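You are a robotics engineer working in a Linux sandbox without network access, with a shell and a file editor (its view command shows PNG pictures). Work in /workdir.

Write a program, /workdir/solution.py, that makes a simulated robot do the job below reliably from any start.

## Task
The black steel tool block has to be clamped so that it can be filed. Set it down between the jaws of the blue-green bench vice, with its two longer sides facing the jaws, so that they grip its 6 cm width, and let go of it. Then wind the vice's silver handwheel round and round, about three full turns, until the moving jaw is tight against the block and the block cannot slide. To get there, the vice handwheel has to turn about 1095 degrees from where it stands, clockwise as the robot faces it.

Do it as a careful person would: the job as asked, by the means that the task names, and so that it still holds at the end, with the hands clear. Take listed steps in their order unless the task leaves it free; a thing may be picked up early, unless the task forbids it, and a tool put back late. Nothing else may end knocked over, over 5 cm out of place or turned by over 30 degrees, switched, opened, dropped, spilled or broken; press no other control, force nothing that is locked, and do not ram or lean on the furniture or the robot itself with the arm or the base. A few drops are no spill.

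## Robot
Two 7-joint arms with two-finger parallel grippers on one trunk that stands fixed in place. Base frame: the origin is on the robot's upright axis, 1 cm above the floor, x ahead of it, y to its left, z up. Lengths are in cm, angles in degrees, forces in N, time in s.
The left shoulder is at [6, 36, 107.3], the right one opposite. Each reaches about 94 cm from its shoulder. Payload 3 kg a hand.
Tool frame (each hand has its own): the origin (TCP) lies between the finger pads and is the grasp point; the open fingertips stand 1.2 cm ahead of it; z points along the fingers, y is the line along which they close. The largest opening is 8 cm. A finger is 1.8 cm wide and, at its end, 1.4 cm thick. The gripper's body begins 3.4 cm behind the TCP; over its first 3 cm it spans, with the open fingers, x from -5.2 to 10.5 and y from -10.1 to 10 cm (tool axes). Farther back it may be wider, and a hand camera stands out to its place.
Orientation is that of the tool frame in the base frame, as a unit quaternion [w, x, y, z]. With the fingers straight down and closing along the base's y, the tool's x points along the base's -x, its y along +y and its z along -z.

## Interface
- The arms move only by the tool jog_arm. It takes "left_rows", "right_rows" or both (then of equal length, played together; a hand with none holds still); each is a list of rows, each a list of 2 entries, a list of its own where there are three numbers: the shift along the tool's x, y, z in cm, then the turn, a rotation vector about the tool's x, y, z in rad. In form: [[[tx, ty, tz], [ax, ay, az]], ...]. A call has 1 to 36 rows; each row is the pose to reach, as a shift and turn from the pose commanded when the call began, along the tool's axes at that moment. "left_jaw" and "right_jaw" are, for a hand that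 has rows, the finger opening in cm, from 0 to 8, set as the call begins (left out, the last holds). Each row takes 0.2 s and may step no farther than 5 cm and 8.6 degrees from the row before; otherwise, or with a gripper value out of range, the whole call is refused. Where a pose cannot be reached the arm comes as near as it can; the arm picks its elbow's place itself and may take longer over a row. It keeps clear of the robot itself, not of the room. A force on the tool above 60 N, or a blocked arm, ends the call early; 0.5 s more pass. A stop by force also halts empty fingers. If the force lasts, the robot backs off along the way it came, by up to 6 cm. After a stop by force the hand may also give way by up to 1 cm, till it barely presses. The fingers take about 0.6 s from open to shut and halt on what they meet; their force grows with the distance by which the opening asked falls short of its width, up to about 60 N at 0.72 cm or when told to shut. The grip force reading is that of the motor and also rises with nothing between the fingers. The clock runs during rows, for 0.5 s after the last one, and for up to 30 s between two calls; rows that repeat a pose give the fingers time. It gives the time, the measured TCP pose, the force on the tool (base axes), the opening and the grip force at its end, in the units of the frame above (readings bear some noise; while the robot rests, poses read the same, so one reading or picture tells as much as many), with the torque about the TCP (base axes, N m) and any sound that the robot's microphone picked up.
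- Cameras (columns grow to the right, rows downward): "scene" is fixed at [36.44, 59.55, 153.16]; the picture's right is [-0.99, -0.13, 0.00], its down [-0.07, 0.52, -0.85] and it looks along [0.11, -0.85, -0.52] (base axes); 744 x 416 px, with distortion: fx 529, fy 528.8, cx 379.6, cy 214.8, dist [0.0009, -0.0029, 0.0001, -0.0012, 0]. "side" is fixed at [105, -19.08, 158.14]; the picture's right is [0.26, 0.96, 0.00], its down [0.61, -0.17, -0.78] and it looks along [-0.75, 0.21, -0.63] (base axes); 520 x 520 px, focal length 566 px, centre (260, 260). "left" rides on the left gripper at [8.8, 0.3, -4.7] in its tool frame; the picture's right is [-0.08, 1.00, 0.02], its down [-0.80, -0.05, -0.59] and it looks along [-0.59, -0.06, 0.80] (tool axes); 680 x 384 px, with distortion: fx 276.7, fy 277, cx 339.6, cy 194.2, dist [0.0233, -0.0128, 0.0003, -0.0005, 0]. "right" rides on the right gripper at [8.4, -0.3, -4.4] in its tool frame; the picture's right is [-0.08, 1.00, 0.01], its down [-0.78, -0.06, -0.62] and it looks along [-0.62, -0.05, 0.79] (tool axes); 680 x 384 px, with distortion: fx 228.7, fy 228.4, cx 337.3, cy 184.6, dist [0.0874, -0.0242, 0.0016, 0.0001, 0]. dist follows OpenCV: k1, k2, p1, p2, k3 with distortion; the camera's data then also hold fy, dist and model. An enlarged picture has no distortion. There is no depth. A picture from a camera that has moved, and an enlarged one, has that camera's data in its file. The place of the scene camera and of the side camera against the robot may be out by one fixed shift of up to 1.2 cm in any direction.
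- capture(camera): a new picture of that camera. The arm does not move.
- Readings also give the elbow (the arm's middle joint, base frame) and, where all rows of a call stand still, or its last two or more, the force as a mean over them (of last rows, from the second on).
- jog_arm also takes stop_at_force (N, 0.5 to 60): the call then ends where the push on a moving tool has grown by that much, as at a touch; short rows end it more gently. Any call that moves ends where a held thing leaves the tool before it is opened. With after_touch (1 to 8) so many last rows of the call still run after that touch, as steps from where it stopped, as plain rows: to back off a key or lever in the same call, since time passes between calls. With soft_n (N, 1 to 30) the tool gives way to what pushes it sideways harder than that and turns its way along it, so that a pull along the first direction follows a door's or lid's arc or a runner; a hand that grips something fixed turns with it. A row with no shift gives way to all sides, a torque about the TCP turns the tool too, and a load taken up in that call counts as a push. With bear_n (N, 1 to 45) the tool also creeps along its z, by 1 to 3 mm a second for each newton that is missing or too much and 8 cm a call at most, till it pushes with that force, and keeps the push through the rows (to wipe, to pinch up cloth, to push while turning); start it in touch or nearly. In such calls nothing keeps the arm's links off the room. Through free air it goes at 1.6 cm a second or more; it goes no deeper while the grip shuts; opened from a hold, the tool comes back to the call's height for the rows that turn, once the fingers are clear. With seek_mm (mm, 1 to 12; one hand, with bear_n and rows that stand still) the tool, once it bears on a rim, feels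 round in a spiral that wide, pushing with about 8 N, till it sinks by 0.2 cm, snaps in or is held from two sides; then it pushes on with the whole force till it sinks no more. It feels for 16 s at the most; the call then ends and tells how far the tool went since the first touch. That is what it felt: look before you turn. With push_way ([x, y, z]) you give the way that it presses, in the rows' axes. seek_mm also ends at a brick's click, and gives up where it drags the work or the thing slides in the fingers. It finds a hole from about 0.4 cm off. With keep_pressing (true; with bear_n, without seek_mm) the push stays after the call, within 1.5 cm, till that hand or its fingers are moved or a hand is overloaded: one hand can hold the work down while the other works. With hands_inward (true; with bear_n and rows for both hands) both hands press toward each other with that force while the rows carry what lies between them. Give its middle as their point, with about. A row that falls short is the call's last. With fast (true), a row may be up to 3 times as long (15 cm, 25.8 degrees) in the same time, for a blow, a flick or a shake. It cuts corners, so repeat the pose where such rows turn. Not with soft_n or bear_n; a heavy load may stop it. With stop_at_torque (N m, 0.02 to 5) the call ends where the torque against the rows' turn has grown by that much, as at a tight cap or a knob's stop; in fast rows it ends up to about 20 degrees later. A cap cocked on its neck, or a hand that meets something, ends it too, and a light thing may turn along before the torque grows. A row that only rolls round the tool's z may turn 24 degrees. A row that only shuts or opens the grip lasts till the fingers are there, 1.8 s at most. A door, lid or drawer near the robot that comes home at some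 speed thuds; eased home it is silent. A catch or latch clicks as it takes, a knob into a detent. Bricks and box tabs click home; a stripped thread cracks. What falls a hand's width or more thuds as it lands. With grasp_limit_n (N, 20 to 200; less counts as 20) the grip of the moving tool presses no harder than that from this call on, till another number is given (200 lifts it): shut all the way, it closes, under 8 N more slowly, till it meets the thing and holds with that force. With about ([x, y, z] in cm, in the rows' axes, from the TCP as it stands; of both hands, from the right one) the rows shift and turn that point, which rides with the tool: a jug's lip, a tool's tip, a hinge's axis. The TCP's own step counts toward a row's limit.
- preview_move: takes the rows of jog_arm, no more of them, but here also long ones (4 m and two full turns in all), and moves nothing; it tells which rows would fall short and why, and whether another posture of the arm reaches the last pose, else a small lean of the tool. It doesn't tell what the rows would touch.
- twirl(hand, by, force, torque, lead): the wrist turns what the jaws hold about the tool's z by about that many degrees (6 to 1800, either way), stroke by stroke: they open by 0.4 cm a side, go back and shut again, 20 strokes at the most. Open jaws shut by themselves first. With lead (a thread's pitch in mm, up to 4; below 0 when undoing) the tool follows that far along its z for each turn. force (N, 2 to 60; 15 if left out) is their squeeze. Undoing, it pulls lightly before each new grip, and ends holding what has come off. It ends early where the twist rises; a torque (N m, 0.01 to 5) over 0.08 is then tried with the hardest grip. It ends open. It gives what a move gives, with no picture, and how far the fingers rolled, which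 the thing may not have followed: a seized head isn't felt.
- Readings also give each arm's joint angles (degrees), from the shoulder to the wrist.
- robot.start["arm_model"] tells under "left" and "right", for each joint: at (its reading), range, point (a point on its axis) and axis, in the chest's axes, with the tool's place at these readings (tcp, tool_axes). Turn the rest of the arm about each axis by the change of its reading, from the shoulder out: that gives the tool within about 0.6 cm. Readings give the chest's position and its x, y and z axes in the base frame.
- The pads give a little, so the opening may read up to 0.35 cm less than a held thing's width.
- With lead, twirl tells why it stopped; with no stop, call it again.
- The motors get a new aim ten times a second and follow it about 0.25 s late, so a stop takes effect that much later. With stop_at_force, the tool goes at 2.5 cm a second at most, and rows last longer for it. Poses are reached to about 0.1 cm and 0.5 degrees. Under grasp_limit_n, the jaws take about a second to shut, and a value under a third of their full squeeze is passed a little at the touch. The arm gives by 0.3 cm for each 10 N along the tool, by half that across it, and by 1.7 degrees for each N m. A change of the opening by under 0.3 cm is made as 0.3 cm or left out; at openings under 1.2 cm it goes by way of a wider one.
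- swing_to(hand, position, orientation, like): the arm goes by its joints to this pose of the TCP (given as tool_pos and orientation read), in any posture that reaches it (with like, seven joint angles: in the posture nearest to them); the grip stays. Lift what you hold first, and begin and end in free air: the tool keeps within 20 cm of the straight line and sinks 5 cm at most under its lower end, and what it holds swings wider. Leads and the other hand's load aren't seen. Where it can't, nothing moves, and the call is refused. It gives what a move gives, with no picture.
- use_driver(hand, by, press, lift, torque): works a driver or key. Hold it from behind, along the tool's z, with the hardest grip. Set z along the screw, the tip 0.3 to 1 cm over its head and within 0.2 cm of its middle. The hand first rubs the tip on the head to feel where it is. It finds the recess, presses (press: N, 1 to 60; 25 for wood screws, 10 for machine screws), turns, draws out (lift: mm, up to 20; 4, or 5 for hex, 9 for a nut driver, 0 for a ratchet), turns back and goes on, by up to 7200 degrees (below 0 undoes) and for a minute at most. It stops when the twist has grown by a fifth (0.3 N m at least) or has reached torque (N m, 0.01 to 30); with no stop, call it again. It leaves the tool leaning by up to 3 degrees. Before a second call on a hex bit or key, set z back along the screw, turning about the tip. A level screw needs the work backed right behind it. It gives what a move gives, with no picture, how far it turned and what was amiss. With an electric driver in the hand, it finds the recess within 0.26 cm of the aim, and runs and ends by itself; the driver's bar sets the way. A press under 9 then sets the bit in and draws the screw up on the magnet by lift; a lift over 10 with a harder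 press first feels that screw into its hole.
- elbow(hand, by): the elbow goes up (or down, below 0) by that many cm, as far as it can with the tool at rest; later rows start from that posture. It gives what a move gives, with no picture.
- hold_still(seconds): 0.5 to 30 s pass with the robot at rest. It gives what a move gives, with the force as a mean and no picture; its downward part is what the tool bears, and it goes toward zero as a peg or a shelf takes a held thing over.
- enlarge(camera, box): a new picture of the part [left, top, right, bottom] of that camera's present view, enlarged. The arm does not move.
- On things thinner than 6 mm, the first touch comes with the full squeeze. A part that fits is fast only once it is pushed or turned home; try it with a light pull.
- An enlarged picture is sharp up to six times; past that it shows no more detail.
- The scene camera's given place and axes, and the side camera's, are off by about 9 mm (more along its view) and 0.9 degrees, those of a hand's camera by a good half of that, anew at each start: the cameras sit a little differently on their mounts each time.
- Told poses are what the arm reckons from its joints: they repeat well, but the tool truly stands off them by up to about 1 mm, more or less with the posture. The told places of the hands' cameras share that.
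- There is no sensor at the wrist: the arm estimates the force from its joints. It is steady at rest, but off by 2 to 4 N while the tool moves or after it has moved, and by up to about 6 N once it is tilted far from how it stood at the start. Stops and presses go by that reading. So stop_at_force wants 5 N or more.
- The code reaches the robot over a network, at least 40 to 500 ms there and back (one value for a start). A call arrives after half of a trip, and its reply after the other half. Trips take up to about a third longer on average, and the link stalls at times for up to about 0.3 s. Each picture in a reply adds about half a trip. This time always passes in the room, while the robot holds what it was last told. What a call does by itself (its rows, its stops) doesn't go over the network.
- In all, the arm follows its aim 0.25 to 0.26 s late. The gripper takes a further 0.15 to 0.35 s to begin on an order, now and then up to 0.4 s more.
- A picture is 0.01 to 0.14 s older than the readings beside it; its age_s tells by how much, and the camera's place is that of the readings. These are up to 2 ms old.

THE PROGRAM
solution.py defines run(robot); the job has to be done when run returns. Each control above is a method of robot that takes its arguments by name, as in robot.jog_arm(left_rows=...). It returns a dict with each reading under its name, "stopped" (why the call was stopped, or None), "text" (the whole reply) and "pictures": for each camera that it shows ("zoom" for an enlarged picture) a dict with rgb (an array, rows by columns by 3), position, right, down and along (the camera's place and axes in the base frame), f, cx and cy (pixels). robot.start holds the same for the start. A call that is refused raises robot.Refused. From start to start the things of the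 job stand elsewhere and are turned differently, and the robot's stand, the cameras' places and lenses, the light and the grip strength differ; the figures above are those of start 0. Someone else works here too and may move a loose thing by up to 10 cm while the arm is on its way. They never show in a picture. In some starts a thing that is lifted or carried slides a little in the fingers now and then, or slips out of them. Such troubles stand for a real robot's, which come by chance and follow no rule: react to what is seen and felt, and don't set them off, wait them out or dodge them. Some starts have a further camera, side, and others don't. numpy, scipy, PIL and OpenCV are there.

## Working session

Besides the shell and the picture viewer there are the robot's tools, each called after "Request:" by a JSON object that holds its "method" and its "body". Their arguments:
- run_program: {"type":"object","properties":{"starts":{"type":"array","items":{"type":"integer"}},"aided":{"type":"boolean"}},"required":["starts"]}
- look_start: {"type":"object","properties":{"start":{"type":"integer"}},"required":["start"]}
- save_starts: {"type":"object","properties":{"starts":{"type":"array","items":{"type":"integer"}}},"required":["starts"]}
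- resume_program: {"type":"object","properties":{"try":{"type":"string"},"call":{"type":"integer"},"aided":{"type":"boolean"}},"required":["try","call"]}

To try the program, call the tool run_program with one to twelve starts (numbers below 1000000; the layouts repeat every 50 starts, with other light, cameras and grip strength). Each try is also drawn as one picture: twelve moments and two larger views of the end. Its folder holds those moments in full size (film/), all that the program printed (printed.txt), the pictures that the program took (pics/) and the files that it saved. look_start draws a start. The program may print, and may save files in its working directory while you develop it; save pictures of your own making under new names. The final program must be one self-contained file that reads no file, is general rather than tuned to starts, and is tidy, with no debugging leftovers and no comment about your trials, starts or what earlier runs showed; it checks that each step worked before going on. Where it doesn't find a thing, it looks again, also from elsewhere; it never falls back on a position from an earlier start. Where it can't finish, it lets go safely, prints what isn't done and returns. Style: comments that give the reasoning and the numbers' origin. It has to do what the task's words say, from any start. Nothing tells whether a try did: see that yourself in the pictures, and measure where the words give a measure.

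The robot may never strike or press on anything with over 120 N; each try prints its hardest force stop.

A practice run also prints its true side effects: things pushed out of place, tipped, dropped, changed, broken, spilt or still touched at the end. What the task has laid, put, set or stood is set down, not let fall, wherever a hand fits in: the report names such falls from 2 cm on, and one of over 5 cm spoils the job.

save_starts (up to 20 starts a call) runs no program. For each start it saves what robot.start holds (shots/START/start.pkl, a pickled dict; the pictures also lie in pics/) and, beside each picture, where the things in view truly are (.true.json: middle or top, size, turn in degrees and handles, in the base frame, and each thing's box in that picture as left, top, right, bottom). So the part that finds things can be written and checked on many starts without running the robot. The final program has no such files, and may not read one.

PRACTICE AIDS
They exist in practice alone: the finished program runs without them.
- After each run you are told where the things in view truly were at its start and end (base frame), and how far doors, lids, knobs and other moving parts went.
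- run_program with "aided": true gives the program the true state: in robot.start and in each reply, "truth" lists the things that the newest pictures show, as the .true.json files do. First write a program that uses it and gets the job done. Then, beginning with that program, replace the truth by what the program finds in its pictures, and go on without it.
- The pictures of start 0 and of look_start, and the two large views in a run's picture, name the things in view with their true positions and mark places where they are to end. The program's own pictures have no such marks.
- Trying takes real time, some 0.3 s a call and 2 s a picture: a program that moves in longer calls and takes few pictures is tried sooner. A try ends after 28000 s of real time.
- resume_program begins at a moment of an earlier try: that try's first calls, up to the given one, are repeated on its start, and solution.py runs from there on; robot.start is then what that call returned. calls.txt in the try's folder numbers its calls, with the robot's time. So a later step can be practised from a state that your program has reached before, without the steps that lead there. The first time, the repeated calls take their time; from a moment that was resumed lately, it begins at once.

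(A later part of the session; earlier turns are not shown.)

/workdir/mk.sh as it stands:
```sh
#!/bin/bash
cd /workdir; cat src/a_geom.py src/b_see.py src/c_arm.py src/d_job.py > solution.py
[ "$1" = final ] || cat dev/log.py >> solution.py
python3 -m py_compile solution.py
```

```bash
cd /workdir && for s in 907 707 517 902; do echo == $s; grep -c locate_block runs/046_start$s/log.txt; grep -c preview runs/046_start$s/log.txt; grep -E "spot_block|plan_carry|approach_wheel |Looking" runs/046_start$s/log.txt | cut -c1-200; done; grep preview runs/046_start907/log.txt | cut -c1-170 | awk '{print $3}' | sort | uniq -c
```

```text
== 907
0
98
    spot_block [[[[42.39, -42.87, 93.29], 'yaw-32.0 tilt0.0'], 1.2], [[[42.72, -40.47, 93.29], 'yaw148.0 tilt0.0'], 0.96], [[[49.17, -39.73, 93.29], 'yaw144.0 tilt0.0'], 0.74], [[[49.07, -39.05, 93.29
    spot_block [[[[43.22, -42.74, 90.64], 'yaw-28.0 tilt0.0'], 0.97], [[[48.85, -44.72, 90.64], 'yaw92.0 tilt0.0'], 0.56], [[[48.26, -45.13, 90.64], 'yaw80.0 tilt0.0'], 0.52], [[[43.08, -41.67, 90.64]
    plan_carry ['right', 4, 0, True]
#45 preview can_follow<travel<approach_wheel left hand would fall short: row 14, 15, 16, 17, 18, 19 (row 14: the arm would meet the other arm; short by 1.8 cm and 0.0 degrees; another posture of the a
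#46 preview can_follow<travel<approach_wheel left hand would fall short: row 14, 15, 16, 17, 18, 19 (row 14: the arm would meet the other arm; short by 1.8 cm and 0.0 degrees; another posture of the a
#47 preview can_follow<travel<approach_wheel left hand would fall short: row 14, 15, 16, 17, 18, 19 (row 14: the arm would meet the other arm; short by 2.3 cm and 0.0 degrees; another posture of the a
#48 preview can_follow<travel<approach_wheel left hand would fall short: row 14, 15, 16, 17, 18, 19 (row 14: the arm would meet the other arm; short by 2.3 cm and 0.0 degrees; another posture of the a
#49 preview can_follow<travel<approach_wheel left hand would fall short: row 14, 15, 16, 17, 18, 19 (row 14: the arm would meet the other arm; short by 2.2 cm and 0.0 degrees; another posture of the a
#50 preview can_follow<travel<approach_wheel left hand would fall short: row 14, 15, 16, 17, 18, 19 (row 14: the arm would meet the other arm; short by 2.2 cm and 0.0 degrees; another posture of the a
#51 preview can_follow<travel<approach_wheel left hand would fall short: row 3, 4, 5, 6, 7, 8, 9, 10, 11, 12, 13, 14, 15, 16, 17, 18, 19, 20, 21, 22, 23, 24, 25 (row 3: the arm would meet the other ar
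#52 preview can_follow<travel<approach_wheel left hand would fall short: row 3, 4, 5, 6, 7, 8, 9, 10, 11, 12, 13, 14, 15, 16, 17, 18, 19, 20, 21, 22, 23, 24, 25 (row 3: the arm would meet the other ar
#53 preview can_follow<travel<approach_wheel left hand would fall short: row 2, 3, 4, 5, 6, 7, 8, 9, 10, 11, 12, 13, 14, 15, 16, 17, 18, 19, 20, 21, 22, 23, 24, 25 (row 2: the arm would meet the other
#54 preview can_follow<travel<approach_wheel left hand would fall short: row 2, 3, 4, 5, 6, 7, 8, 9, 10, 11, 12, 13, 14, 15, 16, 17, 18, 19, 20, 21, 22, 23, 24, 25 (row 2: the arm would meet the other
#55 preview can_follow<travel<approach_wheel left hand would fall short: row 14, 15, 16, 17, 18, 19 (row 14: the arm would meet the other arm; short by 2.3 cm and 0.0 degrees; another posture of the a
#56 preview can_follow<travel<approach_wheel left hand would fall short: row 14, 15, 16, 17, 18, 19 (row 14: the arm would meet the other arm; short by 2.3 cm and 0.0 degrees; another posture of the a
#57 preview can_follow<travel<approach_wheel left hand would fall short: row 14, 15, 16, 17, 18, 19 (row 14: the arm would meet the other arm; short by 2.5 cm and 0.0 degrees; another posture of the a
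#58 preview can_follow<travel<approach_wheel left hand would fall short: row 14, 15, 16, 17, 18, 19 (row 14: the arm would meet the other arm; short by 2.5 cm and 0.0 degrees; another posture of the a
#59 preview can_follow<travel<approach_wheel left hand would fall short: row 14, 15, 16, 17, 18, 19 (row 14: the arm would meet the other arm; short by 1.9 cm and 0.0 degrees; another posture of the a
#60 preview can_follow<travel<approach_wheel left hand would fall short: row 14, 15, 16, 17, 18, 19 (row 14: the arm would meet the other arm; short by 1.9 cm and 0.0 degrees; another posture of the a
#61 preview can_follow<travel<approach_wheel left hand would fall short: row 14, 15, 16, 17, 18, 19 (row 14: the arm would meet the other arm; short by 1.8 cm and 0.0 degrees; another posture of the a
#62 preview can_follow<travel<approach_wheel left hand would fall short: row 14, 15, 16, 17, 18, 19 (row 14: the arm would meet the other arm; short by 1.8 cm and 0.0 degrees; another posture of the a
#63 preview can_follow<travel<approach_wheel left hand would fall short: row 3, 4, 5, 6, 7, 8, 9, 10, 11, 12, 13, 14, 15, 16, 17, 18, 19, 20, 21, 22, 23, 24, 25 (row 3: the arm would meet the other ar
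#64 preview can_follow<travel<approach_wheel left hand would fall short: row 3, 4, 5, 6, 7, 8, 9, 10, 11, 12, 13, 14, 15, 16, 17, 18, 19, 20, 21, 22, 23, 24, 25 (row 3: the arm would meet the other ar
#65 preview can_follow<travel<approach_wheel left hand would fall short: row 3, 4, 5, 6, 7, 8, 9, 10, 11, 12, 13, 14, 15, 16, 17, 18, 19, 20, 21, 22, 23, 24, 25 (row 3: the arm would meet the other ar
#66 preview can_follow<travel<approach_wheel left hand would fall short: row 3, 4, 5, 6, 7, 8, 9, 10, 11, 12, 13, 14, 15, 16, 17, 18, 19, 20, 21, 22, 23, 24, 25 (row 3: the arm would meet the other ar
#67 preview can_follow<travel<approach_wheel left hand would fall short: row 14, 15, 16, 17, 18, 19 (row 14: the arm would meet the other arm; short by 1.9 cm and 0.0 degrees; another posture of the a
#68 preview can_follow<travel<approach_wheel left hand would fall short: row 14, 15, 16, 17, 18, 19 (row 14: the arm would meet the other arm; short by 1.9 cm and 0.0 degrees; another posture of the a
#69 preview can_follow<travel<approach_wheel left hand would fall short: row 15, 16, 17, 18, 19, 20, 21, 22, 23, 24, 25, 26, 27, 28, 29, 30, 31, 32, 33, 34, 35 (row 15: the arm would meet the other ar
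#70 preview can_follow<travel<approach_wheel left hand would fall short: row 15, 16, 17, 18, 19, 20, 21, 22, 23, 24, 25, 26, 27, 28, 29, 30, 31, 32, 33, 34, 35 (row 15: the arm would meet the other ar
#71 preview can_follow<travel<approach_wheel left hand would fall short: row 20, 21, 22, 23, 24, 25, 26, 27, 28, 29, 30, 31, 32, 33, 34, 35 (row 20: joint 2, 6 at its end (1 is at the shoulder); short
#72 preview can_follow<travel<approach_wheel left hand would fall short: row 20, 21, 22, 23, 24, 25, 26, 27, 28, 29, 30, 31, 32, 33, 34, 35 (row 20: joint 2, 6 at its end (1 is at the shoulder); short
#73 preview can_follow<travel<approach_wheel left hand would fall short: row 15, 16, 17, 18, 19, 20, 21, 22, 23, 24, 25, 26, 27, 28, 29, 30, 31, 32, 33, 34, 35 (row 15: the arm would meet the other ar
#74 preview can_follow<travel<approach_wheel left hand would fall short: row 15, 16, 17, 18, 19, 20, 21, 22, 23, 24, 25, 26, 27, 28, 29, 30, 31, 32, 33, 34, 35 (row 15: the arm would meet the other ar
#75 preview can_follow<travel<approach_wheel left hand would fall short: row 24 (row 24: the arm would meet the other arm; short by 2.3 cm and 0.0 degrees; another posture of the arm reaches the last 
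#76 preview can_follow<travel<approach_wheel left hand would fall short: row 24 (row 24: the arm would meet the other arm; short by 2.3 cm and 0.0 degrees; another posture of the arm reaches the last 
#77 preview can_follow<travel<approach_wheel left hand would fall short: row 6, 7, 8, 9, 10, 11, 12, 13, 14, 15, 16, 17, 18, 19, 20, 21, 22, 23, 24, 25, 26, 27, 28, 29, 30, 31, 32, 33, 34, 35 (row 6: 
#78 preview can_follow<travel<approach_wheel left hand would fall short: row 6, 7, 8, 9, 10, 11, 12, 13, 14, 15, 16, 17, 18, 19, 20, 21, 22, 23, 24, 25, 26, 27, 28, 29, 30, 31, 32, 33, 34, 35 (row 6: 
#79 preview can_follow<travel<approach_wheel left hand would fall short: row 24 (row 24: the arm would meet the other arm; short by 2.0 cm and 0.0 degrees; another posture of the arm reaches the last 
#80 preview can_follow<travel<approach_wheel left hand would fall short: row 24 (row 24: the arm would meet the other arm; short by 2.0 cm and 0.0 degrees; another posture of the arm reaches the last 
#81 preview can_follow<travel<approach_wheel left hand would fall short: row 5, 6, 7, 8, 9, 10, 11, 12, 13, 14, 15, 16, 17, 18, 19, 20, 21, 22, 23, 24, 25, 26, 27, 28, 29, 30, 31, 32, 33, 34, 35 (row 
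#82 preview can_follow<travel<approach_wheel left hand would fall short: row 5, 6, 7, 8, 9, 10, 11, 12, 13, 14, 15, 16, 17, 18, 19, 20, 21, 22, 23, 24, 25, 26, 27, 28, 29, 30, 31, 32, 33, 34, 35 (row 
#83 preview can_follow<travel<approach_wheel left hand would fall short: row 24 (row 24: the arm would meet the other arm; short by 1.2 cm and 0.0 degrees; another posture of the arm reaches the last 
#84 preview can_follow<travel<approach_wheel left hand would fall short: row 24 (row 24: the arm would meet the other arm; short by 1.2 cm and 0.0 degrees; another posture of the arm reaches the last 
#85 preview can_follow<travel<approach_wheel left hand would fall short: row 11, 12, 13, 14, 15, 16, 17, 18, 19, 20, 21, 22, 23, 24, 25, 26, 27, 28, 29, 30, 31, 32, 33, 34, 35 (row 11: the arm would m
#86 preview can_follow<travel<approach_wheel left hand would fall short: row 11, 12, 13, 14, 15, 16, 17, 18, 19, 20, 21, 22, 23, 24, 25, 26, 27, 28, 29, 30, 31, 32, 33, 34, 35 (row 11: the arm would m
#87 preview can_follow<travel<approach_wheel left hand would fall short: row 24 (row 24: the arm would meet the other arm; short by 2.0 cm and 0.0 degrees; another posture of the arm reaches the last 
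#88 preview can_follow<travel<approach_wheel left hand would fall short: row 24 (row 24: the arm would meet the other arm; short by 2.0 cm and 0.0 degrees; another posture of the arm reaches the last 
#89 preview can_follow<travel<approach_wheel left hand would fall short: row 4, 5, 6, 7, 8, 9, 10, 11, 12, 13, 14, 15, 16, 17, 18, 19, 20, 21, 22, 23, 24, 25, 26, 27, 28, 29, 30, 31, 32, 33, 34, 35 (r
#90 preview can_follow<travel<approach_wheel left hand would fall short: row 4, 5, 6, 7, 8, 9, 10, 11, 12, 13, 14, 15, 16, 17, 18, 19, 20, 21, 22, 23, 24, 25, 26, 27, 28, 29, 30, 31, 32, 33, 34, 35 (r
#91 preview can_follow<travel<approach_wheel left hand would fall short: row 3, 4, 5, 6, 7, 8, 9, 10, 11, 12, 13, 14, 15, 16, 17, 18, 19, 20, 21, 22, 23, 24, 25, 26, 27, 28, 29, 30, 31, 32, 33, 34, 35
#92 preview can_follow<travel<approach_wheel left hand would fall short: row 3, 4, 5, 6, 7, 8, 9, 10, 11, 12, 13, 14, 15, 16, 17, 18, 19, 20, 21, 22, 23, 24, 25, 26, 27, 28, 29, 30, 31, 32, 33, 34, 35
#93 preview can_follow<travel<approach_wheel left hand would fall short: row 18, 19, 20, 21, 22, 23, 24, 30 (row 18: the arm would meet the other arm; short by 1.2 cm and 0.0 degrees; another posture 
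#94 preview can_follow<travel<approach_wheel left hand would fall short: row 18, 19, 20, 21, 22, 23, 24, 30 (row 18: the arm would meet the other arm; short by 1.2 cm and 0.0 degrees; another posture 
#95 preview can_follow<travel<approach_wheel left hand would fall short: row 19, 20, 21 (row 19: the arm would meet the other arm; short by 1.7 cm and 0.0 degrees; another posture of the arm reaches t
#96 preview can_follow<travel<approach_wheel left hand would fall short: row 19, 20, 21 (row 19: the arm would meet the other arm; short by 1.7 cm and 0.0 degrees; another posture of the arm reaches t
#97 preview can_follow<travel<approach_wheel left hand would fall short: row 19, 20, 21, 22 (row 19: the arm would meet the other arm; short by 2.5 cm and 0.0 degrees; another posture of the arm reach
#98 preview can_follow<travel<approach_wheel left hand would fall short: row 19, 20, 21, 22 (row 19: the arm would meet the other arm; short by 2.5 cm and 0.0 degrees; another posture of the arm reach
#99 preview can_follow<travel<approach_wheel left hand would fall short: row 19, 20, 21 (row 19: the arm would meet the other arm; short by 2.5 cm and 0.0 degrees; another posture of the arm reaches t
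#100 preview can_follow<travel<approach_wheel left hand would fall short: row 19, 20, 21 (row 19: the arm would meet the other arm; short by 2.5 cm and 0.0 degrees; another posture of the arm reaches 
#101 preview can_follow<travel<approach_wheel left hand would fall short: row 4, 5, 6, 7, 8, 9, 10, 11, 12, 13, 14, 15, 16, 19, 20, 21 (row 4: the arm would meet the other arm; short by 0.4 cm and 2.0
#102 preview can_follow<travel<approach_wheel left hand would fall short: row 4, 5, 6, 7, 8, 9, 10, 11, 12, 13, 14, 15, 16, 19, 20, 21 (row 4: the arm would meet the other arm; short by 0.4 cm and 2.0
#103 preview can_follow<travel<approach_wheel left hand would fall short: row 19, 20, 21 (row 19: the arm would meet the other arm; short by 1.4 cm and 0.0 degrees; another posture of the arm reaches 
#104 preview can_follow<travel<approach_wheel left hand would fall short: row 19, 20, 21 (row 19: the arm would meet the other arm; short by 1.4 cm and 0.0 degrees; another posture of the arm reaches 
#105 preview can_follow<travel<approach_wheel left hand would fall short: row 4, 5, 6, 7, 8, 9, 10, 11, 12, 13, 14, 15, 16, 17, 18, 19, 20, 21, 22, 23, 24, 25, 26, 27, 28, 29, 30 (row 4: the arm would
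#106 preview can_follow<travel<approach_wheel left hand would fall short: row 4, 5, 6, 7, 8, 9, 10, 11, 12, 13, 14, 15, 16, 17, 18, 19, 20, 21, 22, 23, 24, 25, 26, 27, 28, 29, 30 (row 4: the arm would
#107 preview can_follow<travel<approach_wheel left hand would fall short: row 9, 10, 15, 16, 17, 18, 19, 20, 21, 22, 23, 24, 26, 30 (row 9: the arm would meet the other arm; short by 0.7 cm and 3.0 de
#108 preview can_follow<travel<approach_wheel left hand would fall short: row 9, 10, 15, 16, 17, 18, 19, 20, 21, 22, 23, 24, 26, 30 (row 9: the arm would meet the other arm; short by 0.7 cm and 3.0 de
#109 preview can_follow<travel<approach_wheel left hand would fall short: row 3, 4, 5, 6, 7, 8, 9, 10, 11, 12, 13, 14, 15, 16, 19, 20, 21 (row 3: the arm would meet the other arm; short by 0.4 cm and 
#110 preview can_follow<travel<approach_wheel left hand would fall short: row 3, 4, 5, 6, 7, 8, 9, 10, 11, 12, 13, 14, 15, 16, 19, 20, 21 (row 3: the arm would meet the other arm; short by 0.4 cm and 
#111 preview can_follow<travel<approach_wheel left hand would fall short: row 18, 20, 21 (row 18: the arm would meet the other arm; short by 0.7 cm and 0.0 degrees; another posture of the arm reaches 
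#112 preview can_follow<travel<approach_wheel left hand would fall short: row 18, 20, 21 (row 18: the arm would meet the other arm; short by 0.7 cm and 0.0 degrees; another posture of the arm reaches 
#113 preview can_follow<travel<approach_wheel left hand would fall short: row 19, 20, 21 (row 19: the arm would meet the other arm; short by 2.5 cm and 0.0 degrees; another posture of the arm reaches 
#114 preview can_follow<travel<approach_wheel left hand would fall short: row 19, 20, 21 (row 19: the arm would meet the other arm; short by 2.5 cm and 0.0 degrees; another posture of the arm reaches 
#115 preview can_follow<travel<approach_wheel left hand would fall short: row 19, 20, 21, 22 (row 19: the arm would meet the other arm; short by 2.5 cm and 0.0 degrees; another posture of the arm reac
#116 preview can_follow<travel<approach_wheel left hand would fall short: row 19, 20, 21, 22 (row 19: the arm would meet the other arm; short by 2.5 cm and 0.0 degrees; another posture of the arm reac
#117 preview can_follow<travel<approach_wheel left hand would fall short: row 7, 8, 9, 10, 11, 12, 13, 14, 15, 16, 17, 18, 19 (row 7: the arm would meet the other arm; short by 5.3 cm and 1.0 degrees;
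< truncated lines 80-145 >
... 6: 
#76 preview can_follow<travel<approach_wheel left hand would fall short: row 6, 7, 8, 9, 10, 11, 12, 13, 14, 15, 16, 17, 18, 19, 20, 21, 22, 23, 24, 25, 26, 27, 28, 29, 30, 31, 32, 33, 34, 35 (row 6: 
#77 preview can_follow<travel<approach_wheel left hand would fall short: row 24 (row 24: the arm would meet the other arm; short by 0.7 cm and 0.0 degrees; another posture of the arm reaches the last 
#78 preview can_follow<travel<approach_wheel left hand would fall short: row 24 (row 24: the arm would meet the other arm; short by 0.7 cm and 0.0 degrees; another posture of the arm reaches the last 
#79 preview can_follow<travel<approach_wheel left hand would fall short: row 5, 6, 7, 8, 9, 10, 11, 12, 13, 14, 15, 16, 17, 18, 19, 20, 21, 22, 23, 24, 25, 26, 27, 28, 29, 30, 31, 32, 33, 34, 35 (row 
#80 preview can_follow<travel<approach_wheel left hand would fall short: row 5, 6, 7, 8, 9, 10, 11, 12, 13, 14, 15, 16, 17, 18, 19, 20, 21, 22, 23, 24, 25, 26, 27, 28, 29, 30, 31, 32, 33, 34, 35 (row 
#81 preview can_follow<travel<approach_wheel left hand would fall short: row 24 (row 24: the arm would meet the other arm; short by 0.7 cm and 0.0 degrees; another posture of the arm reaches the last 
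#82 preview can_follow<travel<approach_wheel left hand would fall short: row 24 (row 24: the arm would meet the other arm; short by 0.7 cm and 0.0 degrees; another posture of the arm reaches the last 
#83 preview can_follow<travel<approach_wheel left hand would fall short: row 10, 11, 12, 13, 14, 15, 16, 17, 18, 19, 20, 21, 22, 23, 24, 25, 26, 27, 28, 29, 30, 31, 32, 33, 34, 35 (row 10: the arm wou
#84 preview can_follow<travel<approach_wheel left hand would fall short: row 10, 11, 12, 13, 14, 15, 16, 17, 18, 19, 20, 21, 22, 23, 24, 25, 26, 27, 28, 29, 30, 31, 32, 33, 34, 35 (row 10: the arm wou
#85 preview can_follow<travel<approach_wheel left hand would fall short: row 24 (row 24: the arm would meet the other arm; short by 0.4 cm and 0.0 degrees; another posture of the arm reaches the last 
#86 preview can_follow<travel<approach_wheel left hand would fall short: row 24 (row 24: the arm would meet the other arm; short by 0.4 cm and 0.0 degrees; another posture of the arm reaches the last 
#87 preview can_follow<travel<approach_wheel left hand would fall short: row 4, 5, 6, 7, 8, 9, 10, 11, 12, 13, 14, 15, 16, 17, 18, 19, 20, 21, 22, 23, 24, 25, 26, 27, 28, 29, 30, 31, 32, 33, 34, 35 (r
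#88 preview can_follow<travel<approach_wheel left hand would fall short: row 4, 5, 6, 7, 8, 9, 10, 11, 12, 13, 14, 15, 16, 17, 18, 19, 20, 21, 22, 23, 24, 25, 26, 27, 28, 29, 30, 31, 32, 33, 34, 35 (r
#89 preview can_follow<travel<approach_wheel left hand would fall short: row 24 (row 24: the arm would meet the other arm; short by 0.7 cm and 0.0 degrees; another posture of the arm reaches the last 
#90 preview can_follow<travel<approach_wheel left hand would fall short: row 24 (row 24: the arm would meet the other arm; short by 0.7 cm and 0.0 degrees; another posture of the arm reaches the last 
#91 preview can_follow<travel<approach_wheel left hand would fall short: row 18, 19, 20, 21, 22, 23, 24, 25 (row 18: the arm would meet the other arm; short by 1.2 cm and 0.0 degrees; another posture 
#92 preview can_follow<travel<approach_wheel left hand would fall short: row 18, 19, 20, 21, 22, 23, 24, 25 (row 18: the arm would meet the other arm; short by 1.2 cm and 0.0 degrees; another posture 
#93 preview can_follow<travel<approach_wheel left hand would fall short: row 18, 19, 20, 21, 22, 23, 24, 25 (row 18: the arm would meet the other arm; short by 1.2 cm and 0.0 degrees; another posture 
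#94 preview can_follow<travel<approach_wheel left hand would fall short: row 18, 19, 20, 21, 22, 23, 24, 25 (row 18: the arm would meet the other arm; short by 1.2 cm and 0.0 degrees; another posture 
#95 preview can_follow<travel<approach_wheel left hand would fall short: row 18, 20, 21, 22 (row 18: the arm would meet the other arm; short by 1.2 cm and 0.0 degrees; another posture of the arm reach
#96 preview can_follow<travel<approach_wheel left hand would fall short: row 18, 20, 21, 22 (row 18: the arm would meet the other arm; short by 1.2 cm and 0.0 degrees; another posture of the arm reach
#97 preview can_follow<travel<approach_wheel left hand would fall short: row 4, 5, 6, 7, 8, 9, 10, 11, 12, 13, 14, 15, 16, 18, 19, 20, 21, 22, 23, 24, 25, 26, 27, 28, 29, 30 (row 4: the arm would meet
#98 preview can_follow<travel<approach_wheel left hand would fall short: row 4, 5, 6, 7, 8, 9, 10, 11, 12, 13, 14, 15, 16, 18, 19, 20, 21, 22, 23, 24, 25, 26, 27, 28, 29, 30 (row 4: the arm would meet
#99 preview can_follow<travel<approach_wheel left hand would fall short: row 18, 20, 21, 22 (row 18: the arm would meet the other arm; short by 1.0 cm and 0.0 degrees; another posture of the arm reach
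#100 preview can_follow<travel<approach_wheel left hand would fall short: row 18, 20, 21, 22 (row 18: the arm would meet the other arm; short by 1.0 cm and 0.0 degrees; another posture of the arm reac
#101 preview can_follow<travel<approach_wheel left hand would fall short: row 19, 20, 21, 22 (row 19: the arm would meet the other arm; short by 2.5 cm and 0.0 degrees; another posture of the arm reac
#102 preview can_follow<travel<approach_wheel left hand would fall short: row 19, 20, 21, 22 (row 19: the arm would meet the other arm; short by 2.5 cm and 0.0 degrees; another posture of the arm reac
#103 preview can_follow<travel<approach_wheel left hand would fall short: row 4, 5, 6, 7, 8, 9, 10, 11, 12, 13, 14, 15, 16, 17, 18, 19, 20, 21, 22, 23, 24, 25, 26, 27, 28, 29, 30 (row 4: the arm would
#104 preview can_follow<travel<approach_wheel left hand would fall short: row 4, 5, 6, 7, 8, 9, 10, 11, 12, 13, 14, 15, 16, 17, 18, 19, 20, 21, 22, 23, 24, 25, 26, 27, 28, 29, 30 (row 4: the arm would
#105 preview can_follow<travel<approach_wheel left hand would fall short: row 6, 7, 8, 9, 10, 18, 19, 20, 21, 22, 23, 24, 25 (row 6: the arm would meet the other arm; short by 0.4 cm and 2.0 degrees; 
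#106 preview can_follow<travel<approach_wheel left hand would fall short: row 6, 7, 8, 9, 10, 18, 19, 20, 21, 22, 23, 24, 25 (row 6: the arm would meet the other arm; short by 0.4 cm and 2.0 degrees; 
#107 preview can_follow<travel<approach_wheel left hand would fall short: row 3, 4, 5, 6, 7, 8, 9, 10, 11, 12, 13, 14, 15, 16, 17, 18, 19, 20, 21, 22, 23, 24, 25, 26, 27, 28, 29, 30 (row 3: the arm wo
#108 preview can_follow<travel<approach_wheel left hand would fall short: row 3, 4, 5, 6, 7, 8, 9, 10, 11, 12, 13, 14, 15, 16, 17, 18, 19, 20, 21, 22, 23, 24, 25, 26, 27, 28, 29, 30 (row 3: the arm wo
#109 preview can_follow<travel<approach_wheel left hand would fall short: row 19, 20, 21, 22 (row 19: the arm would meet the other arm; short by 2.4 cm and 0.0 degrees; another posture of the arm reac
#110 preview can_follow<travel<approach_wheel left hand would fall short: row 19, 20, 21, 22 (row 19: the arm would meet the other arm; short by 2.4 cm and 0.0 degrees; another posture of the arm reac
#111 preview can_follow<travel<approach_wheel left hand would fall short: row 19, 20, 21, 22 (row 19: the arm would meet the other arm; short by 1.6 cm and 0.0 degrees; another posture of the arm reac
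#112 preview can_follow<travel<approach_wheel left hand would fall short: row 19, 20, 21, 22 (row 19: the arm would meet the other arm; short by 1.6 cm and 0.0 degrees; another posture of the arm reac
#113 preview can_follow<travel<approach_wheel left hand would fall short: row 19, 20, 21, 22 (row 19: the arm would meet the other arm; short by 1.3 cm and 0.0 degrees; another posture of the arm reac
#114 preview can_follow<travel<approach_wheel left hand would fall short: row 19, 20, 21, 22 (row 19: the arm would meet the other arm; short by 1.3 cm and 0.0 degrees; another posture of the arm reac
#115 preview can_follow<travel<approach_wheel left hand would fall short: row 7, 8, 9, 10, 11, 12, 13, 14, 15, 16, 17, 18, 19 (row 7: the arm would meet the other arm; short by 5.1 cm and 0.0 degrees;
#116 preview can_follow<travel<approach_wheel left hand would fall short: row 7, 8, 9, 10, 11, 12, 13, 14, 15, 16, 17, 18, 19 (row 7: the arm would meet the other arm; short by 5.1 cm and 0.0 degrees;
#117 preview can_follow<travel<approach_wheel left hand would fall short: row 7, 8, 9, 10, 11, 12, 13, 14, 15, 16, 17, 18, 19, 20 (row 7: the arm would meet the other arm; short by 1.2 cm and 4.0 degr
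#118 preview can_follow<travel<approach_wheel left hand would fall short: row 7, 8, 9, 10, 11, 12, 13, 14, 15, 16, 17, 18, 19, 20 (row 7: the arm would meet the other arm; short by 1.2 cm and 4.0 degr
#119 preview can_follow<travel<approach_wheel left hand would fall short: row 9, 10, 11, 12, 13, 14, 15, 16, 17, 18, 19, 20, 21, 22 (row 9: the arm would meet the other arm; short by 1.1 cm and 3.0 de
#120 preview can_follow<travel<approach_wheel left hand would fall short: row 9, 10, 11, 12, 13, 14, 15, 16, 17, 18, 19, 20, 21, 22 (row 9: the arm would meet the other arm; short by 1.1 cm and 3.0 de
#121 preview can_follow<travel<approach_wheel left hand would fall short: row 10, 11, 12, 13, 14, 15, 16, 17, 18, 19, 20, 21, 22 (row 10: the arm would meet the other arm; short by 5.1 cm and 0.0 degr
#122 preview can_follow<travel<approach_wheel left hand would fall short: row 10, 11, 12, 13, 14, 15, 16, 17, 18, 19, 20, 21, 22 (row 10: the arm would meet the other arm; short by 5.1 cm and 0.0 degr
#123 preview can_follow<travel<approach_wheel left hand would fall short: row 12, 13, 14, 15, 16, 17, 18, 19, 20, 21, 22, 23, 24 (row 12: the arm would meet the other arm; short by 5.1 cm and 0.0 degr
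#124 preview can_follow<travel<approach_wheel left hand would fall short: row 12, 13, 14, 15, 16, 17, 18, 19, 20, 21, 22, 23, 24 (row 12: the arm would meet the other arm; short by 5.1 cm and 0.0 degr
#125 preview can_follow<travel<approach_wheel left hand would fall short: row 12, 13, 14, 15, 16, 17, 18, 19, 20, 21, 22, 23, 24 (row 12: the arm would meet the other arm; short by 5.1 cm and 0.0 degr
#126 preview can_follow<travel<approach_wheel left hand would fall short: row 12, 13, 14, 15, 16, 17, 18, 19, 20, 21, 22, 23, 24 (row 12: the arm would meet the other arm; short by 5.1 cm and 0.0 degr
#127 preview can_follow<travel<approach_wheel left hand would fall short: row 3, 4, 5, 6, 7, 8, 9, 10, 11, 12, 13, 14, 15, 16, 17, 18, 19, 20, 21, 22, 23, 24 (row 3: the arm would meet the other arm; 
#128 preview can_follow<travel<approach_wheel left hand would fall short: row 3, 4, 5, 6, 7, 8, 9, 10, 11, 12, 13, 14, 15, 16, 17, 18, 19, 20, 21, 22, 23, 24 (row 3: the arm would meet the other arm; 
#129 preview can_follow<travel<approach_wheel left hand would fall short: row 11, 12, 13, 14, 15, 16, 17, 18, 19, 20, 21, 22, 23, 24 (row 11: the arm would meet the other arm; short by 1.2 cm and 2.0 
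#130 preview can_follow<travel<approach_wheel left hand would fall short: row 11, 12, 13, 14, 15, 16, 17, 18, 19, 20, 21, 22, 23, 24 (row 11: the arm would meet the other arm; short by 1.2 cm and 2.0 
#131 preview can_follow<travel<approach_wheel left hand would fall short: row 3, 4, 5, 6, 7, 8, 9, 10, 11, 12, 13, 14, 15, 16, 17, 18, 19, 20, 21, 22, 23, 24 (row 3: the arm would meet the other arm; 
#132 preview can_follow<travel<approach_wheel left hand would fall short: row 3, 4, 5, 6, 7, 8, 9, 10, 11, 12, 13, 14, 15, 16, 17, 18, 19, 20, 21, 22, 23, 24 (row 3: the arm would meet the other arm; 
#133 preview can_follow<travel<approach_wheel left hand would fall short: row 3, 4, 5, 6, 7, 8, 9, 10, 11, 12, 13, 14, 15, 16, 17, 18, 19, 20, 21, 22, 23, 24, 25 (row 3: the arm would meet the other a
#134 preview can_follow<travel<approach_wheel left hand would fall short: row 3, 4, 5, 6, 7, 8, 9, 10, 11, 12, 13, 14, 15, 16, 17, 18, 19, 20, 21, 22, 23, 24, 25 (row 3: the arm would meet the other a
#135 preview can_follow<travel<approach_wheel left hand would fall short: row 3, 4, 5, 6, 7, 8, 9, 10, 11, 12, 13, 14, 15, 16, 17, 18, 19, 20, 21, 22, 23, 24, 25 (row 3: the arm would meet the other a
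#136 preview can_follow<travel<approach_wheel left hand would fall short: row 3, 4, 5, 6, 7, 8, 9, 10, 11, 12, 13, 14, 15, 16, 17, 18, 19, 20, 21, 22, 23, 24, 25 (row 3: the arm would meet the other a
#137 preview can_follow<travel<approach_wheel left hand would fall short: row 14, 15, 16, 17, 18, 19, 20, 21, 22, 23, 24, 25, 26 (row 14: the arm would meet the other arm; short by 5.1 cm and 0.0 degr
#138 preview can_follow<travel<approach_wheel left hand would fall short: row 14, 15, 16, 17, 18, 19, 20, 21, 22, 23, 24, 25, 26 (row 14: the arm would meet the other arm; short by 5.1 cm and 0.0 degr
#139 preview can_follow<travel<approach_wheel left hand would fall short: row 15 (row 15: joint 2 at its end (1 is at the shoulder); short by 0.3 cm and 3.0 degrees; another posture of the arm reaches
#140 preview can_follow<travel<approach_wheel left hand would fall short: row 15 (row 15: joint 2 at its end (1 is at the shoulder); short by 0.3 cm and 3.0 degrees; another posture of the arm reaches
#142 t92.5 travel<approach_wheel l n22 p[29.27, -44.29, 96.45] F[5.0, -0.4, -3.5] w4.49/0.0 q[23, 99, 84, 76, 72, 34, -62] |loc[-19.02, 9.39, -1.84] d[-0.02, 0.04, -0.05] a0.4 Fv[4.0, 4.0, -4.0]
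    approach_wheel [-120, 60]
    spot_block [[[[11.62, -58.9, 90.59], 'yaw128.0 tilt0.0'], 0.78], [[[18.6, -56.74, 90.59], 'yaw156.0 tilt0.0'], 0.7], [[[11.89, -57.06, 90.59], 'yaw-48.0 tilt0.0'], 0.67], [[[28.75, -50.26, 90.59],
== 517
0
0
    spot_block [[[[54.68, 1.7, 79.42], 'yaw124.0 tilt0.0'], 1.14], [[[54.92, 2.24, 79.42], 'yaw-68.0 tilt0.0'], 0.85], [[[54.67, 3.41, 79.42], 'yaw160.0 tilt0.0'], 0.77], [[[53.93, 0.32, 79.42], 'yaw9
    spot_block [[[[54.68, 1.86, 79.15], 'yaw-56.0 tilt0.0'], 0.84], [[[55.08, -0.75, 79.15], 'yaw-4.0 tilt0.0'], 0.68], [[[54.55, 0.82, 79.15], 'yaw-36.0 tilt0.0'], 0.52], [[[60.57, 0.68, 79.15], 'yaw
    plan_carry ['left', 7, 0, True]
#44 t103.1 travel<approach_wheel l n14 p[49.16, -9.64, 94.51] F[-0.4, -1.3, 0.0] w4.5/0.0 q[57, 18, -6, 121, -73, 35, 115] |loc[-18.42, -0.03, 9.07] d[-0.02, -0.05, 0.06] a0.2 Fv[-0.0, -1.0, 0.0]
    approach_wheel [0, 45]
== 902
0
0
    spot_block [[[[49.91, 55.09, 90.88], 'yaw-172.0 tilt0.0'], 1.09], [[[50.25, 54.66, 90.88], 'yaw176.0 tilt0.0'], 0.76], [[[49.28, 56.03, 90.88], 'yaw-12.0 tilt0.0'], 0.64], [[[71.36, 38.39, 90.88],
    spot_block [[[[50.51, 55.81, 89.78], 'yaw8.0 tilt0.0'], 0.97], [[[49.12, 56.64, 89.78], 'yaw-148.0 tilt0.0'], 0.54], [[[49.43, 58.4, 89.78], 'yaw-40.0 tilt0.0'], 0.5], [[[56.28, 57.76, 89.78], 'ya
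    plan_carry ['left', 7, 0, True]
#44 t93.5 travel<approach_wheel r n6 p[47.83, 28.11, 107.38] F[-0.3, 1.6, -0.4] w4.5/0.1 q[62, 24, -7, 102, -25, 10, 32] |loc[-18.45, 0.07, 9.05] d[-0.05, 0.04, 0.06] a0.3 Fv[1.0, 1.0, -0.0]
    approach_wheel [0, 45]
     98 can_follow<travel<approach_wheel
```

View /workdir/runs/046_start907/film.png

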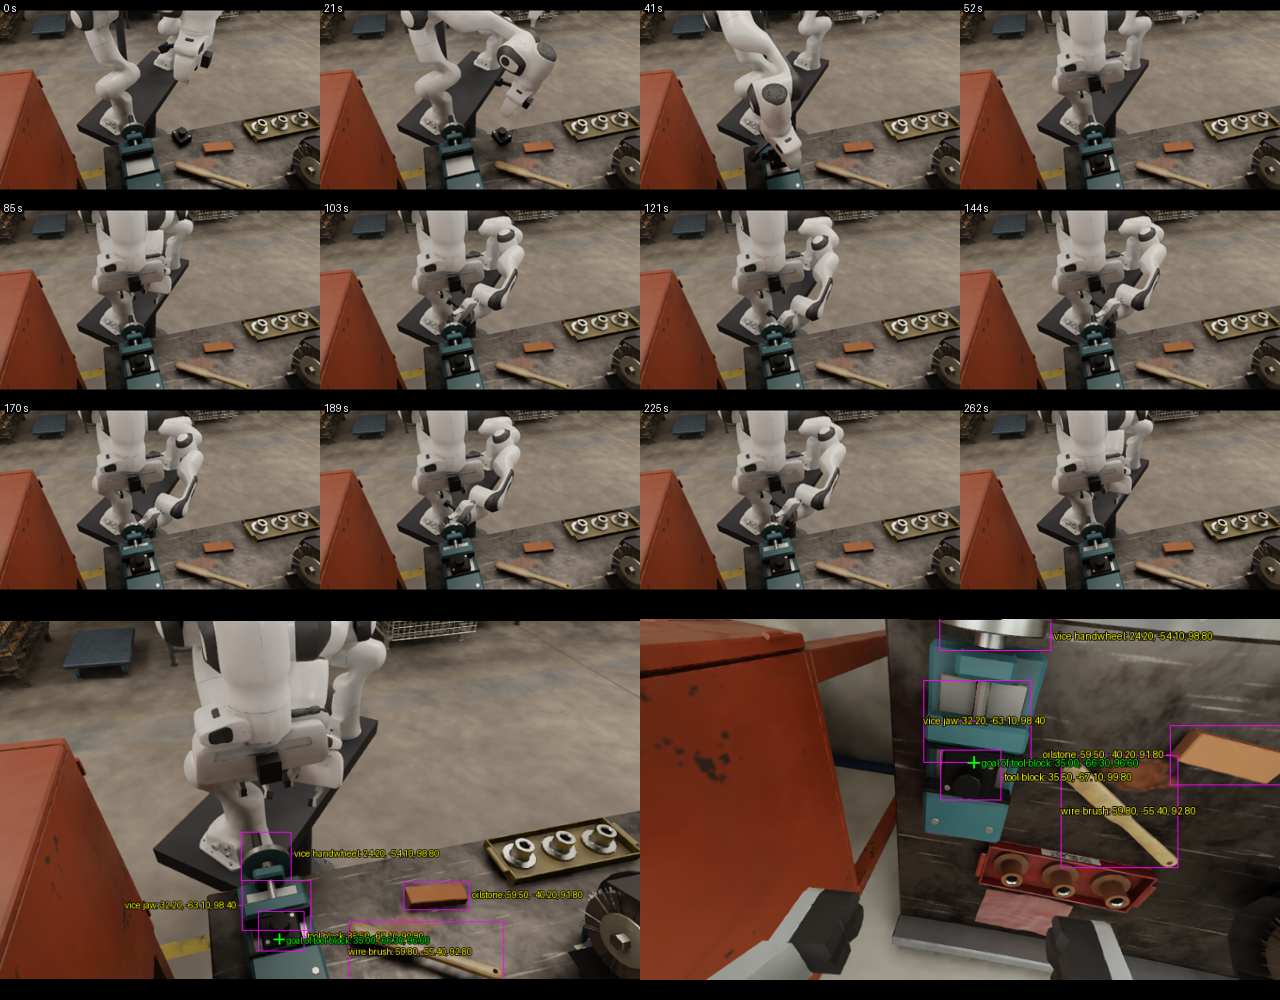

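```bash
cd /workdir && ./mk.sh final && cp solution.py dev/final_047.py && wc -l solution.py && awk 'length>100' solution.py | wc -l && grep -nE "open\(|pickle|truth|start [0-9]|trial|debug|TODO" solution.py; python3 -m pyflakes solution.py 2>&1 | head; md5sum solution.py
```

```text
1372 solution.py
0
python3.13: No module named pyflakes
f9fc75bfebb69d84bb56d45e82a0413a  solution.py
```

Request:
{"method": "run_program", "body": {"starts": [603,612,621,628,634,639]}}

```text
start 603: the program ran to its end; ended at 266 s after 153 calls; force stops 0; side effects: none; picture: runs/047_start603/film.png
truly, at the start (base frame, cm): tool block middle [68.8, 17.1, 93.5], turned -35.0 degrees; vice jaws top [71.5, -4.1, 96.2], turned -84.0 degrees; vice handwheel middle [55.6, -5.9, 98.4], turned to 0.0 degrees (shut 0.0, open 360.0); oilstone middle [59.4, 28.4, 91.5], turned -95.0 degrees; blast cabinet door middle [67.0, -55.7, 114.0], turned to 0.0 degrees (shut 0.0, open 110.0); vice jaw middle [65.5, -4.8, 98.0], slid to 0.0 (shut -1.6, open 2.6); wire wheel brush middle [84.8, 50.3, 107.1], turned to 0.0 degrees (shut 0.0, open 360.0); wire brush middle [78.9, 22.7, 92.4], turned -78.0 degrees
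truly, at the end (base frame, cm): tool block middle [72.5, -4.0, 99.3], turned -84.0 degrees; vice jaws top [71.5, -4.1, 96.2], turned -84.0 degrees; vice handwheel middle [55.7, -6.1, 98.4], turned to 1099.5 degrees (shut 0.0, open 360.0); vice jaw middle [67.4, -4.6, 98.0], slid to 1.93 (shut -1.6, open 2.6); wire brush middle [78.9, 22.7, 92.4], turned -78.0 degrees; oilstone middle [59.4, 28.4, 91.5], turned -95.0 degrees; rusty hub middle [92.1, 6.6, 93.1], turned 179.0 degrees
truly, parts that move: vice handwheel turns from 0 (shut) to 360 (open) degrees: 0 at the start, 0 to 1100.1 on the way, 1099.5 at the end; blast cabinet door turns from 0 (shut) to 110 (open) degrees: 0 at the start, 0 to 0 on the way, 0 at the end; vice jaw slides from -16 (shut) to 26 (open) mm: 0 at the start, 0 to 19.3 on the way, 19.3 at the end; wire wheel brush turns from 0 (shut) to 360 (open) degrees: 0 at the start, 0 to 0 on the way, 0 at the end
The block is clamped; the handwheel has turned 1100 degrees.

start 612: the program ran to its end; ended at 318 s after 159 calls; force stops 0; side effects: none; picture: runs/047_start612/film.png
truly, at the start (base frame, cm): tool block middle [69.1, 11.3, 93.1], turned 0.0 degrees; vice jaws top [66.9, -13.1, 95.8], turned -93.0 degrees; vice handwheel middle [50.8, -12.3, 98.0], turned to 0.0 degrees (shut 0.0, open 360.0); vice jaw middle [60.8, -12.8, 97.6], slid to 0.0 (shut -1.6, open 2.6); blast cabinet door middle [53.7, -63.7, 113.7], turned to 0.0 degrees (shut 0.0, open 110.0)
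truly, at the end (base frame, cm): tool block middle [67.9, -13.2, 99.0], turned -93.0 degrees; vice jaws top [66.9, -13.1, 95.8], turned -93.0 degrees; vice handwheel middle [50.8, -12.4, 98.0], turned to 1099.9 degrees (shut 0.0, open 360.0); vice jaw middle [62.7, -12.9, 97.6], slid to 1.94 (shut -1.6, open 2.6); blast cabinet door middle [53.7, -63.7, 113.7], turned to 0.0 degrees (shut 0.0, open 110.0); wire brush middle [83.4, 11.0, 92.0], turned -87.0 degrees
truly, parts that move: vice handwheel turns from 0 (shut) to 360 (open) degrees: 0 at the start, -0.5 to 1100 on the way, 1099.9 at the end; vice jaw slides from -16 (shut) to 26 (open) mm: 0 at the start, 0 to 19.4 on the way, 19.4 at the end; blast cabinet door turns from 0 (shut) to 110 (open) degrees: 0 at the start, 0 to 0 on the way, 0 at the end; wire wheel brush turns from 0 (shut) to 360 (open) degrees: 0 at the start, 0 to 0 on the way, 0 at the end; wire wheel motor switch turns from 0 (shut) to 90 (open) degrees: -0 at the start, -0 to -0 on the way, -0 at the end
The block is clamped; the handwheel has turned 1100 degrees.

start 621: the program ran to its end; ended at 318 s after 152 calls; force stops 0; side effects: none; picture: runs/047_start621/film.png
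truly, at the start (base frame, cm): tool block middle [62.7, 13.5, 82.9], turned 1.0 degrees; vice jaws top [64.2, -0.2, 85.3], turned -84.0 degrees; vice handwheel middle [50.0, -1.7, 87.3], turned to 0.0 degrees (shut 0.0, open 360.0); blast cabinet door middle [59.9, -46.2, 101.2], turned to 0.0 degrees (shut 0.0, open 110.0); oilstone middle [53.3, 27.6, 81.1], turned -59.0 degrees; wire wheel brush middle [76.3, 48.2, 95.1], turned to 0.0 degrees (shut 0.0, open 360.0); wire brush middle [73.5, 29.4, 82.0], turned -81.0 degrees; vice jaw middle [58.8, -0.8, 86.9], slid to 0.0 (shut -1.4, open 2.3)
truly, at the end (base frame, cm): tool block middle [65.0, -0.1, 88.1], turned -84.0 degrees; vice jaws top [64.2, -0.2, 85.3], turned -84.0 degrees; vice handwheel middle [50.0, -1.8, 87.2], turned to 1102.2 degrees (shut 0.0, open 360.0); vice jaw middle [60.5, -0.6, 86.9], slid to 1.72 (shut -1.4, open 2.3); blast cabinet door middle [59.9, -46.2, 101.2], turned to 0.0 degrees (shut 0.0, open 110.0); oilstone middle [53.3, 27.6, 81.1], turned -59.0 degrees; wire brush middle [73.5, 29.4, 82.0], turned -81.0 degrees; rusty hub middle [87.7, 12.9, 82.6], turned -163.0 degrees; finishing bench right drawer middle [69.3, 18.2, 68.3], slid to 0.0 (shut 0.0, open 34.9); rusty hub middle [86.2, 22.1, 82.6], turned 72.0 degrees; to blast tray middle [86.4, 22.1, 81.2], turned -79.0 degrees
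truly, parts that move: vice handwheel turns from 0 (shut) to 360 (open) degrees: 0 at the start, 0 to 1103.1 on the way, 1102.2 at the end; blast cabinet door turns from 0 (shut) to 110 (open) degrees: 0 at the start, 0 to 0 on the way, 0 at the end; wire wheel brush turns from 0 (shut) to 360 (open) degrees: 0 at the start, 0 to 0 on the way, 0 at the end; vice jaw slides from -14 (shut) to 23 (open) mm: 0 at the start, 0 to 17.2 on the way, 17.2 at the end; finishing bench right drawer slides from 0 (shut) to 349 (open) mm: 0 at the start, 0 to 0 on the way, 0 at the end
The block is clamped; the handwheel has turned 1103 degrees.

start 628: the program ran to its end; ended at 282 s after 156 calls; force stops 0; side effects: none; picture: runs/047_start628/film.png
truly, at the start (base frame, cm): tool block middle [73.3, 11.3, 92.1], turned 70.0 degrees; vice jaws top [69.8, -11.2, 94.9], turned -93.0 degrees; vice handwheel middle [53.8, -10.4, 97.1], turned to -0.0 degrees (shut 0.0, open 360.0); vice jaw middle [63.7, -10.9, 96.7], slid to -0.0 (shut -1.6, open 2.6)
truly, at the end (base frame, cm): tool block middle [70.7, -11.2, 98.0], turned 87.0 degrees; vice jaws top [69.8, -11.2, 94.9], turned -93.0 degrees; vice handwheel middle [53.8, -10.5, 97.0], turned to 1101.2 degrees (shut 0.0, open 360.0); vice jaw middle [65.6, -11.0, 96.7], slid to 1.93 (shut -1.6, open 2.6); blast cabinet door middle [56.8, -61.3, 112.6], turned to 0.0 degrees (shut 0.0, open 110.0); wire brush middle [82.5, 20.1, 91.1], turned -76.0 degrees; oilstone middle [65.0, 27.2, 90.2], turned -40.0 degrees
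truly, parts that move: vice handwheel turns from 0 (shut) to 360 (open) degrees: -0 at the start, -0 to 1101.7 on the way, 1101.2 at the end; vice jaw slides from -16 (shut) to 26 (open) mm: -0 at the start, -0 to 19.3 on the way, 19.3 at the end; blast cabinet door turns from 0 (shut) to 110 (open) degrees: 0 at the start, 0 to 0 on the way, 0 at the end; wire wheel brush turns from 0 (shut) to 360 (open) degrees: 0 at the start, 0 to 0 on the way, 0 at the end; wire wheel motor switch turns from 0 (shut) to 90 (open) degrees: -0 at the start, -0 to -0 on the way, -0 at the end
The block is clamped; the handwheel has turned 1101 degrees.

start 634: the program ran to its end; ended at 275 s after 155 calls; force stops 0; side effects: none; picture: runs/047_start634/film.png
truly, at the start (base frame, cm): tool block middle [63.6, 7.4, 84.8], turned 29.0 degrees; vice jaws top [69.0, -10.8, 87.3], turned -91.0 degrees; vice handwheel middle [54.3, -10.6, 89.3], turned to 0.0 degrees (shut 0.0, open 360.0); blast cabinet door middle [58.9, -57.5, 103.7], turned to 0.0 degrees (shut 0.0, open 110.0); vice jaw middle [63.4, -10.7, 88.9], slid to 0.0 (shut -1.5, open 2.4); oilstone middle [62.7, 20.6, 82.9], turned -143.0 degrees; wire wheel brush middle [87.4, 37.5, 97.4], turned to 0.0 degrees (shut 0.0, open 360.0)
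truly, at the end (base frame, cm): tool block middle [69.9, -10.8, 90.2], turned 89.0 degrees; vice jaws top [69.0, -10.8, 87.3], turned -91.0 degrees; vice handwheel middle [54.3, -10.7, 89.3], turned to 1102.9 degrees (shut 0.0, open 360.0); vice jaw middle [65.2, -10.7, 88.9], slid to 1.78 (shut -1.5, open 2.4); wire brush middle [75.6, 9.7, 83.8], turned -78.0 degrees; oilstone middle [62.7, 20.6, 82.9], turned -143.0 degrees; rusty hub middle [91.6, -2.5, 84.4], turned -172.0 degrees; blast cabinet door middle [58.9, -57.5, 103.7], turned to 0.0 degrees (shut 0.0, open 110.0); rusty hub middle [91.5, 7.2, 84.4], turned 64.0 degrees; to blast tray middle [91.7, 7.2, 83.1], turned -88.0 degrees
truly, parts that move: vice handwheel turns from 0 (shut) to 360 (open) degrees: 0 at the start, 0 to 1103.4 on the way, 1102.9 at the end; blast cabinet door turns from 0 (shut) to 110 (open) degrees: 0 at the start, 0 to 0 on the way, 0 at the end; vice jaw slides from -15 (shut) to 24 (open) mm: 0 at the start, 0 to 17.8 on the way, 17.8 at the end; wire wheel brush turns from 0 (shut) to 360 (open) degrees: 0 at the start, 0 to 0 on the way, 0 at the end
The block is clamped; the handwheel has turned 1103 degrees.

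start 639: the program ran to its end; ended at 275 s after 150 calls; force stops 0; side effects: none; picture: runs/047_start639/film.png
truly, at the start (base frame, cm): tool block middle [63.8, 24.9, 95.2], turned -67.0 degrees; vice jaws top [65.0, -4.4, 98.0], turned -87.0 degrees; vice handwheel middle [48.6, -5.3, 100.3], turned to -0.0 degrees (shut 0.0, open 360.0); vice jaw middle [58.7, -4.7, 99.9], slid to -0.0 (shut -1.6, open 2.7)
truly, at the end (base frame, cm): tool block middle [66.0, -4.4, 101.3], turned -87.0 degrees; vice jaws top [65.0, -4.4, 98.0], turned -87.0 degrees; vice handwheel middle [48.6, -5.4, 100.3], turned to 1099.6 degrees (shut 0.0, open 360.0); vice jaw middle [60.7, -4.6, 99.9], slid to 1.97 (shut -1.6, open 2.7); oilstone middle [57.4, 18.4, 93.2], turned -68.0 degrees; wire brush middle [78.2, 19.6, 94.2], turned -98.0 degrees
truly, parts that move: vice handwheel turns from 0 (shut) to 360 (open) degrees: -0 at the start, -0 to 1100 on the way, 1099.6 at the end; vice jaw slides from -16 (shut) to 27 (open) mm: -0 at the start, -0 to 19.7 on the way, 19.7 at the end; wire wheel brush turns from 0 (shut) to 360 (open) degrees: 0 at the start, 0 to 0 on the way, 0 at the end; wire wheel motor switch turns from 0 (shut) to 90 (open) degrees: 0 at the start, 0 to 0 on the way, 0 at the end
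The block is clamped; the handwheel has turned 1099 degrees.
```

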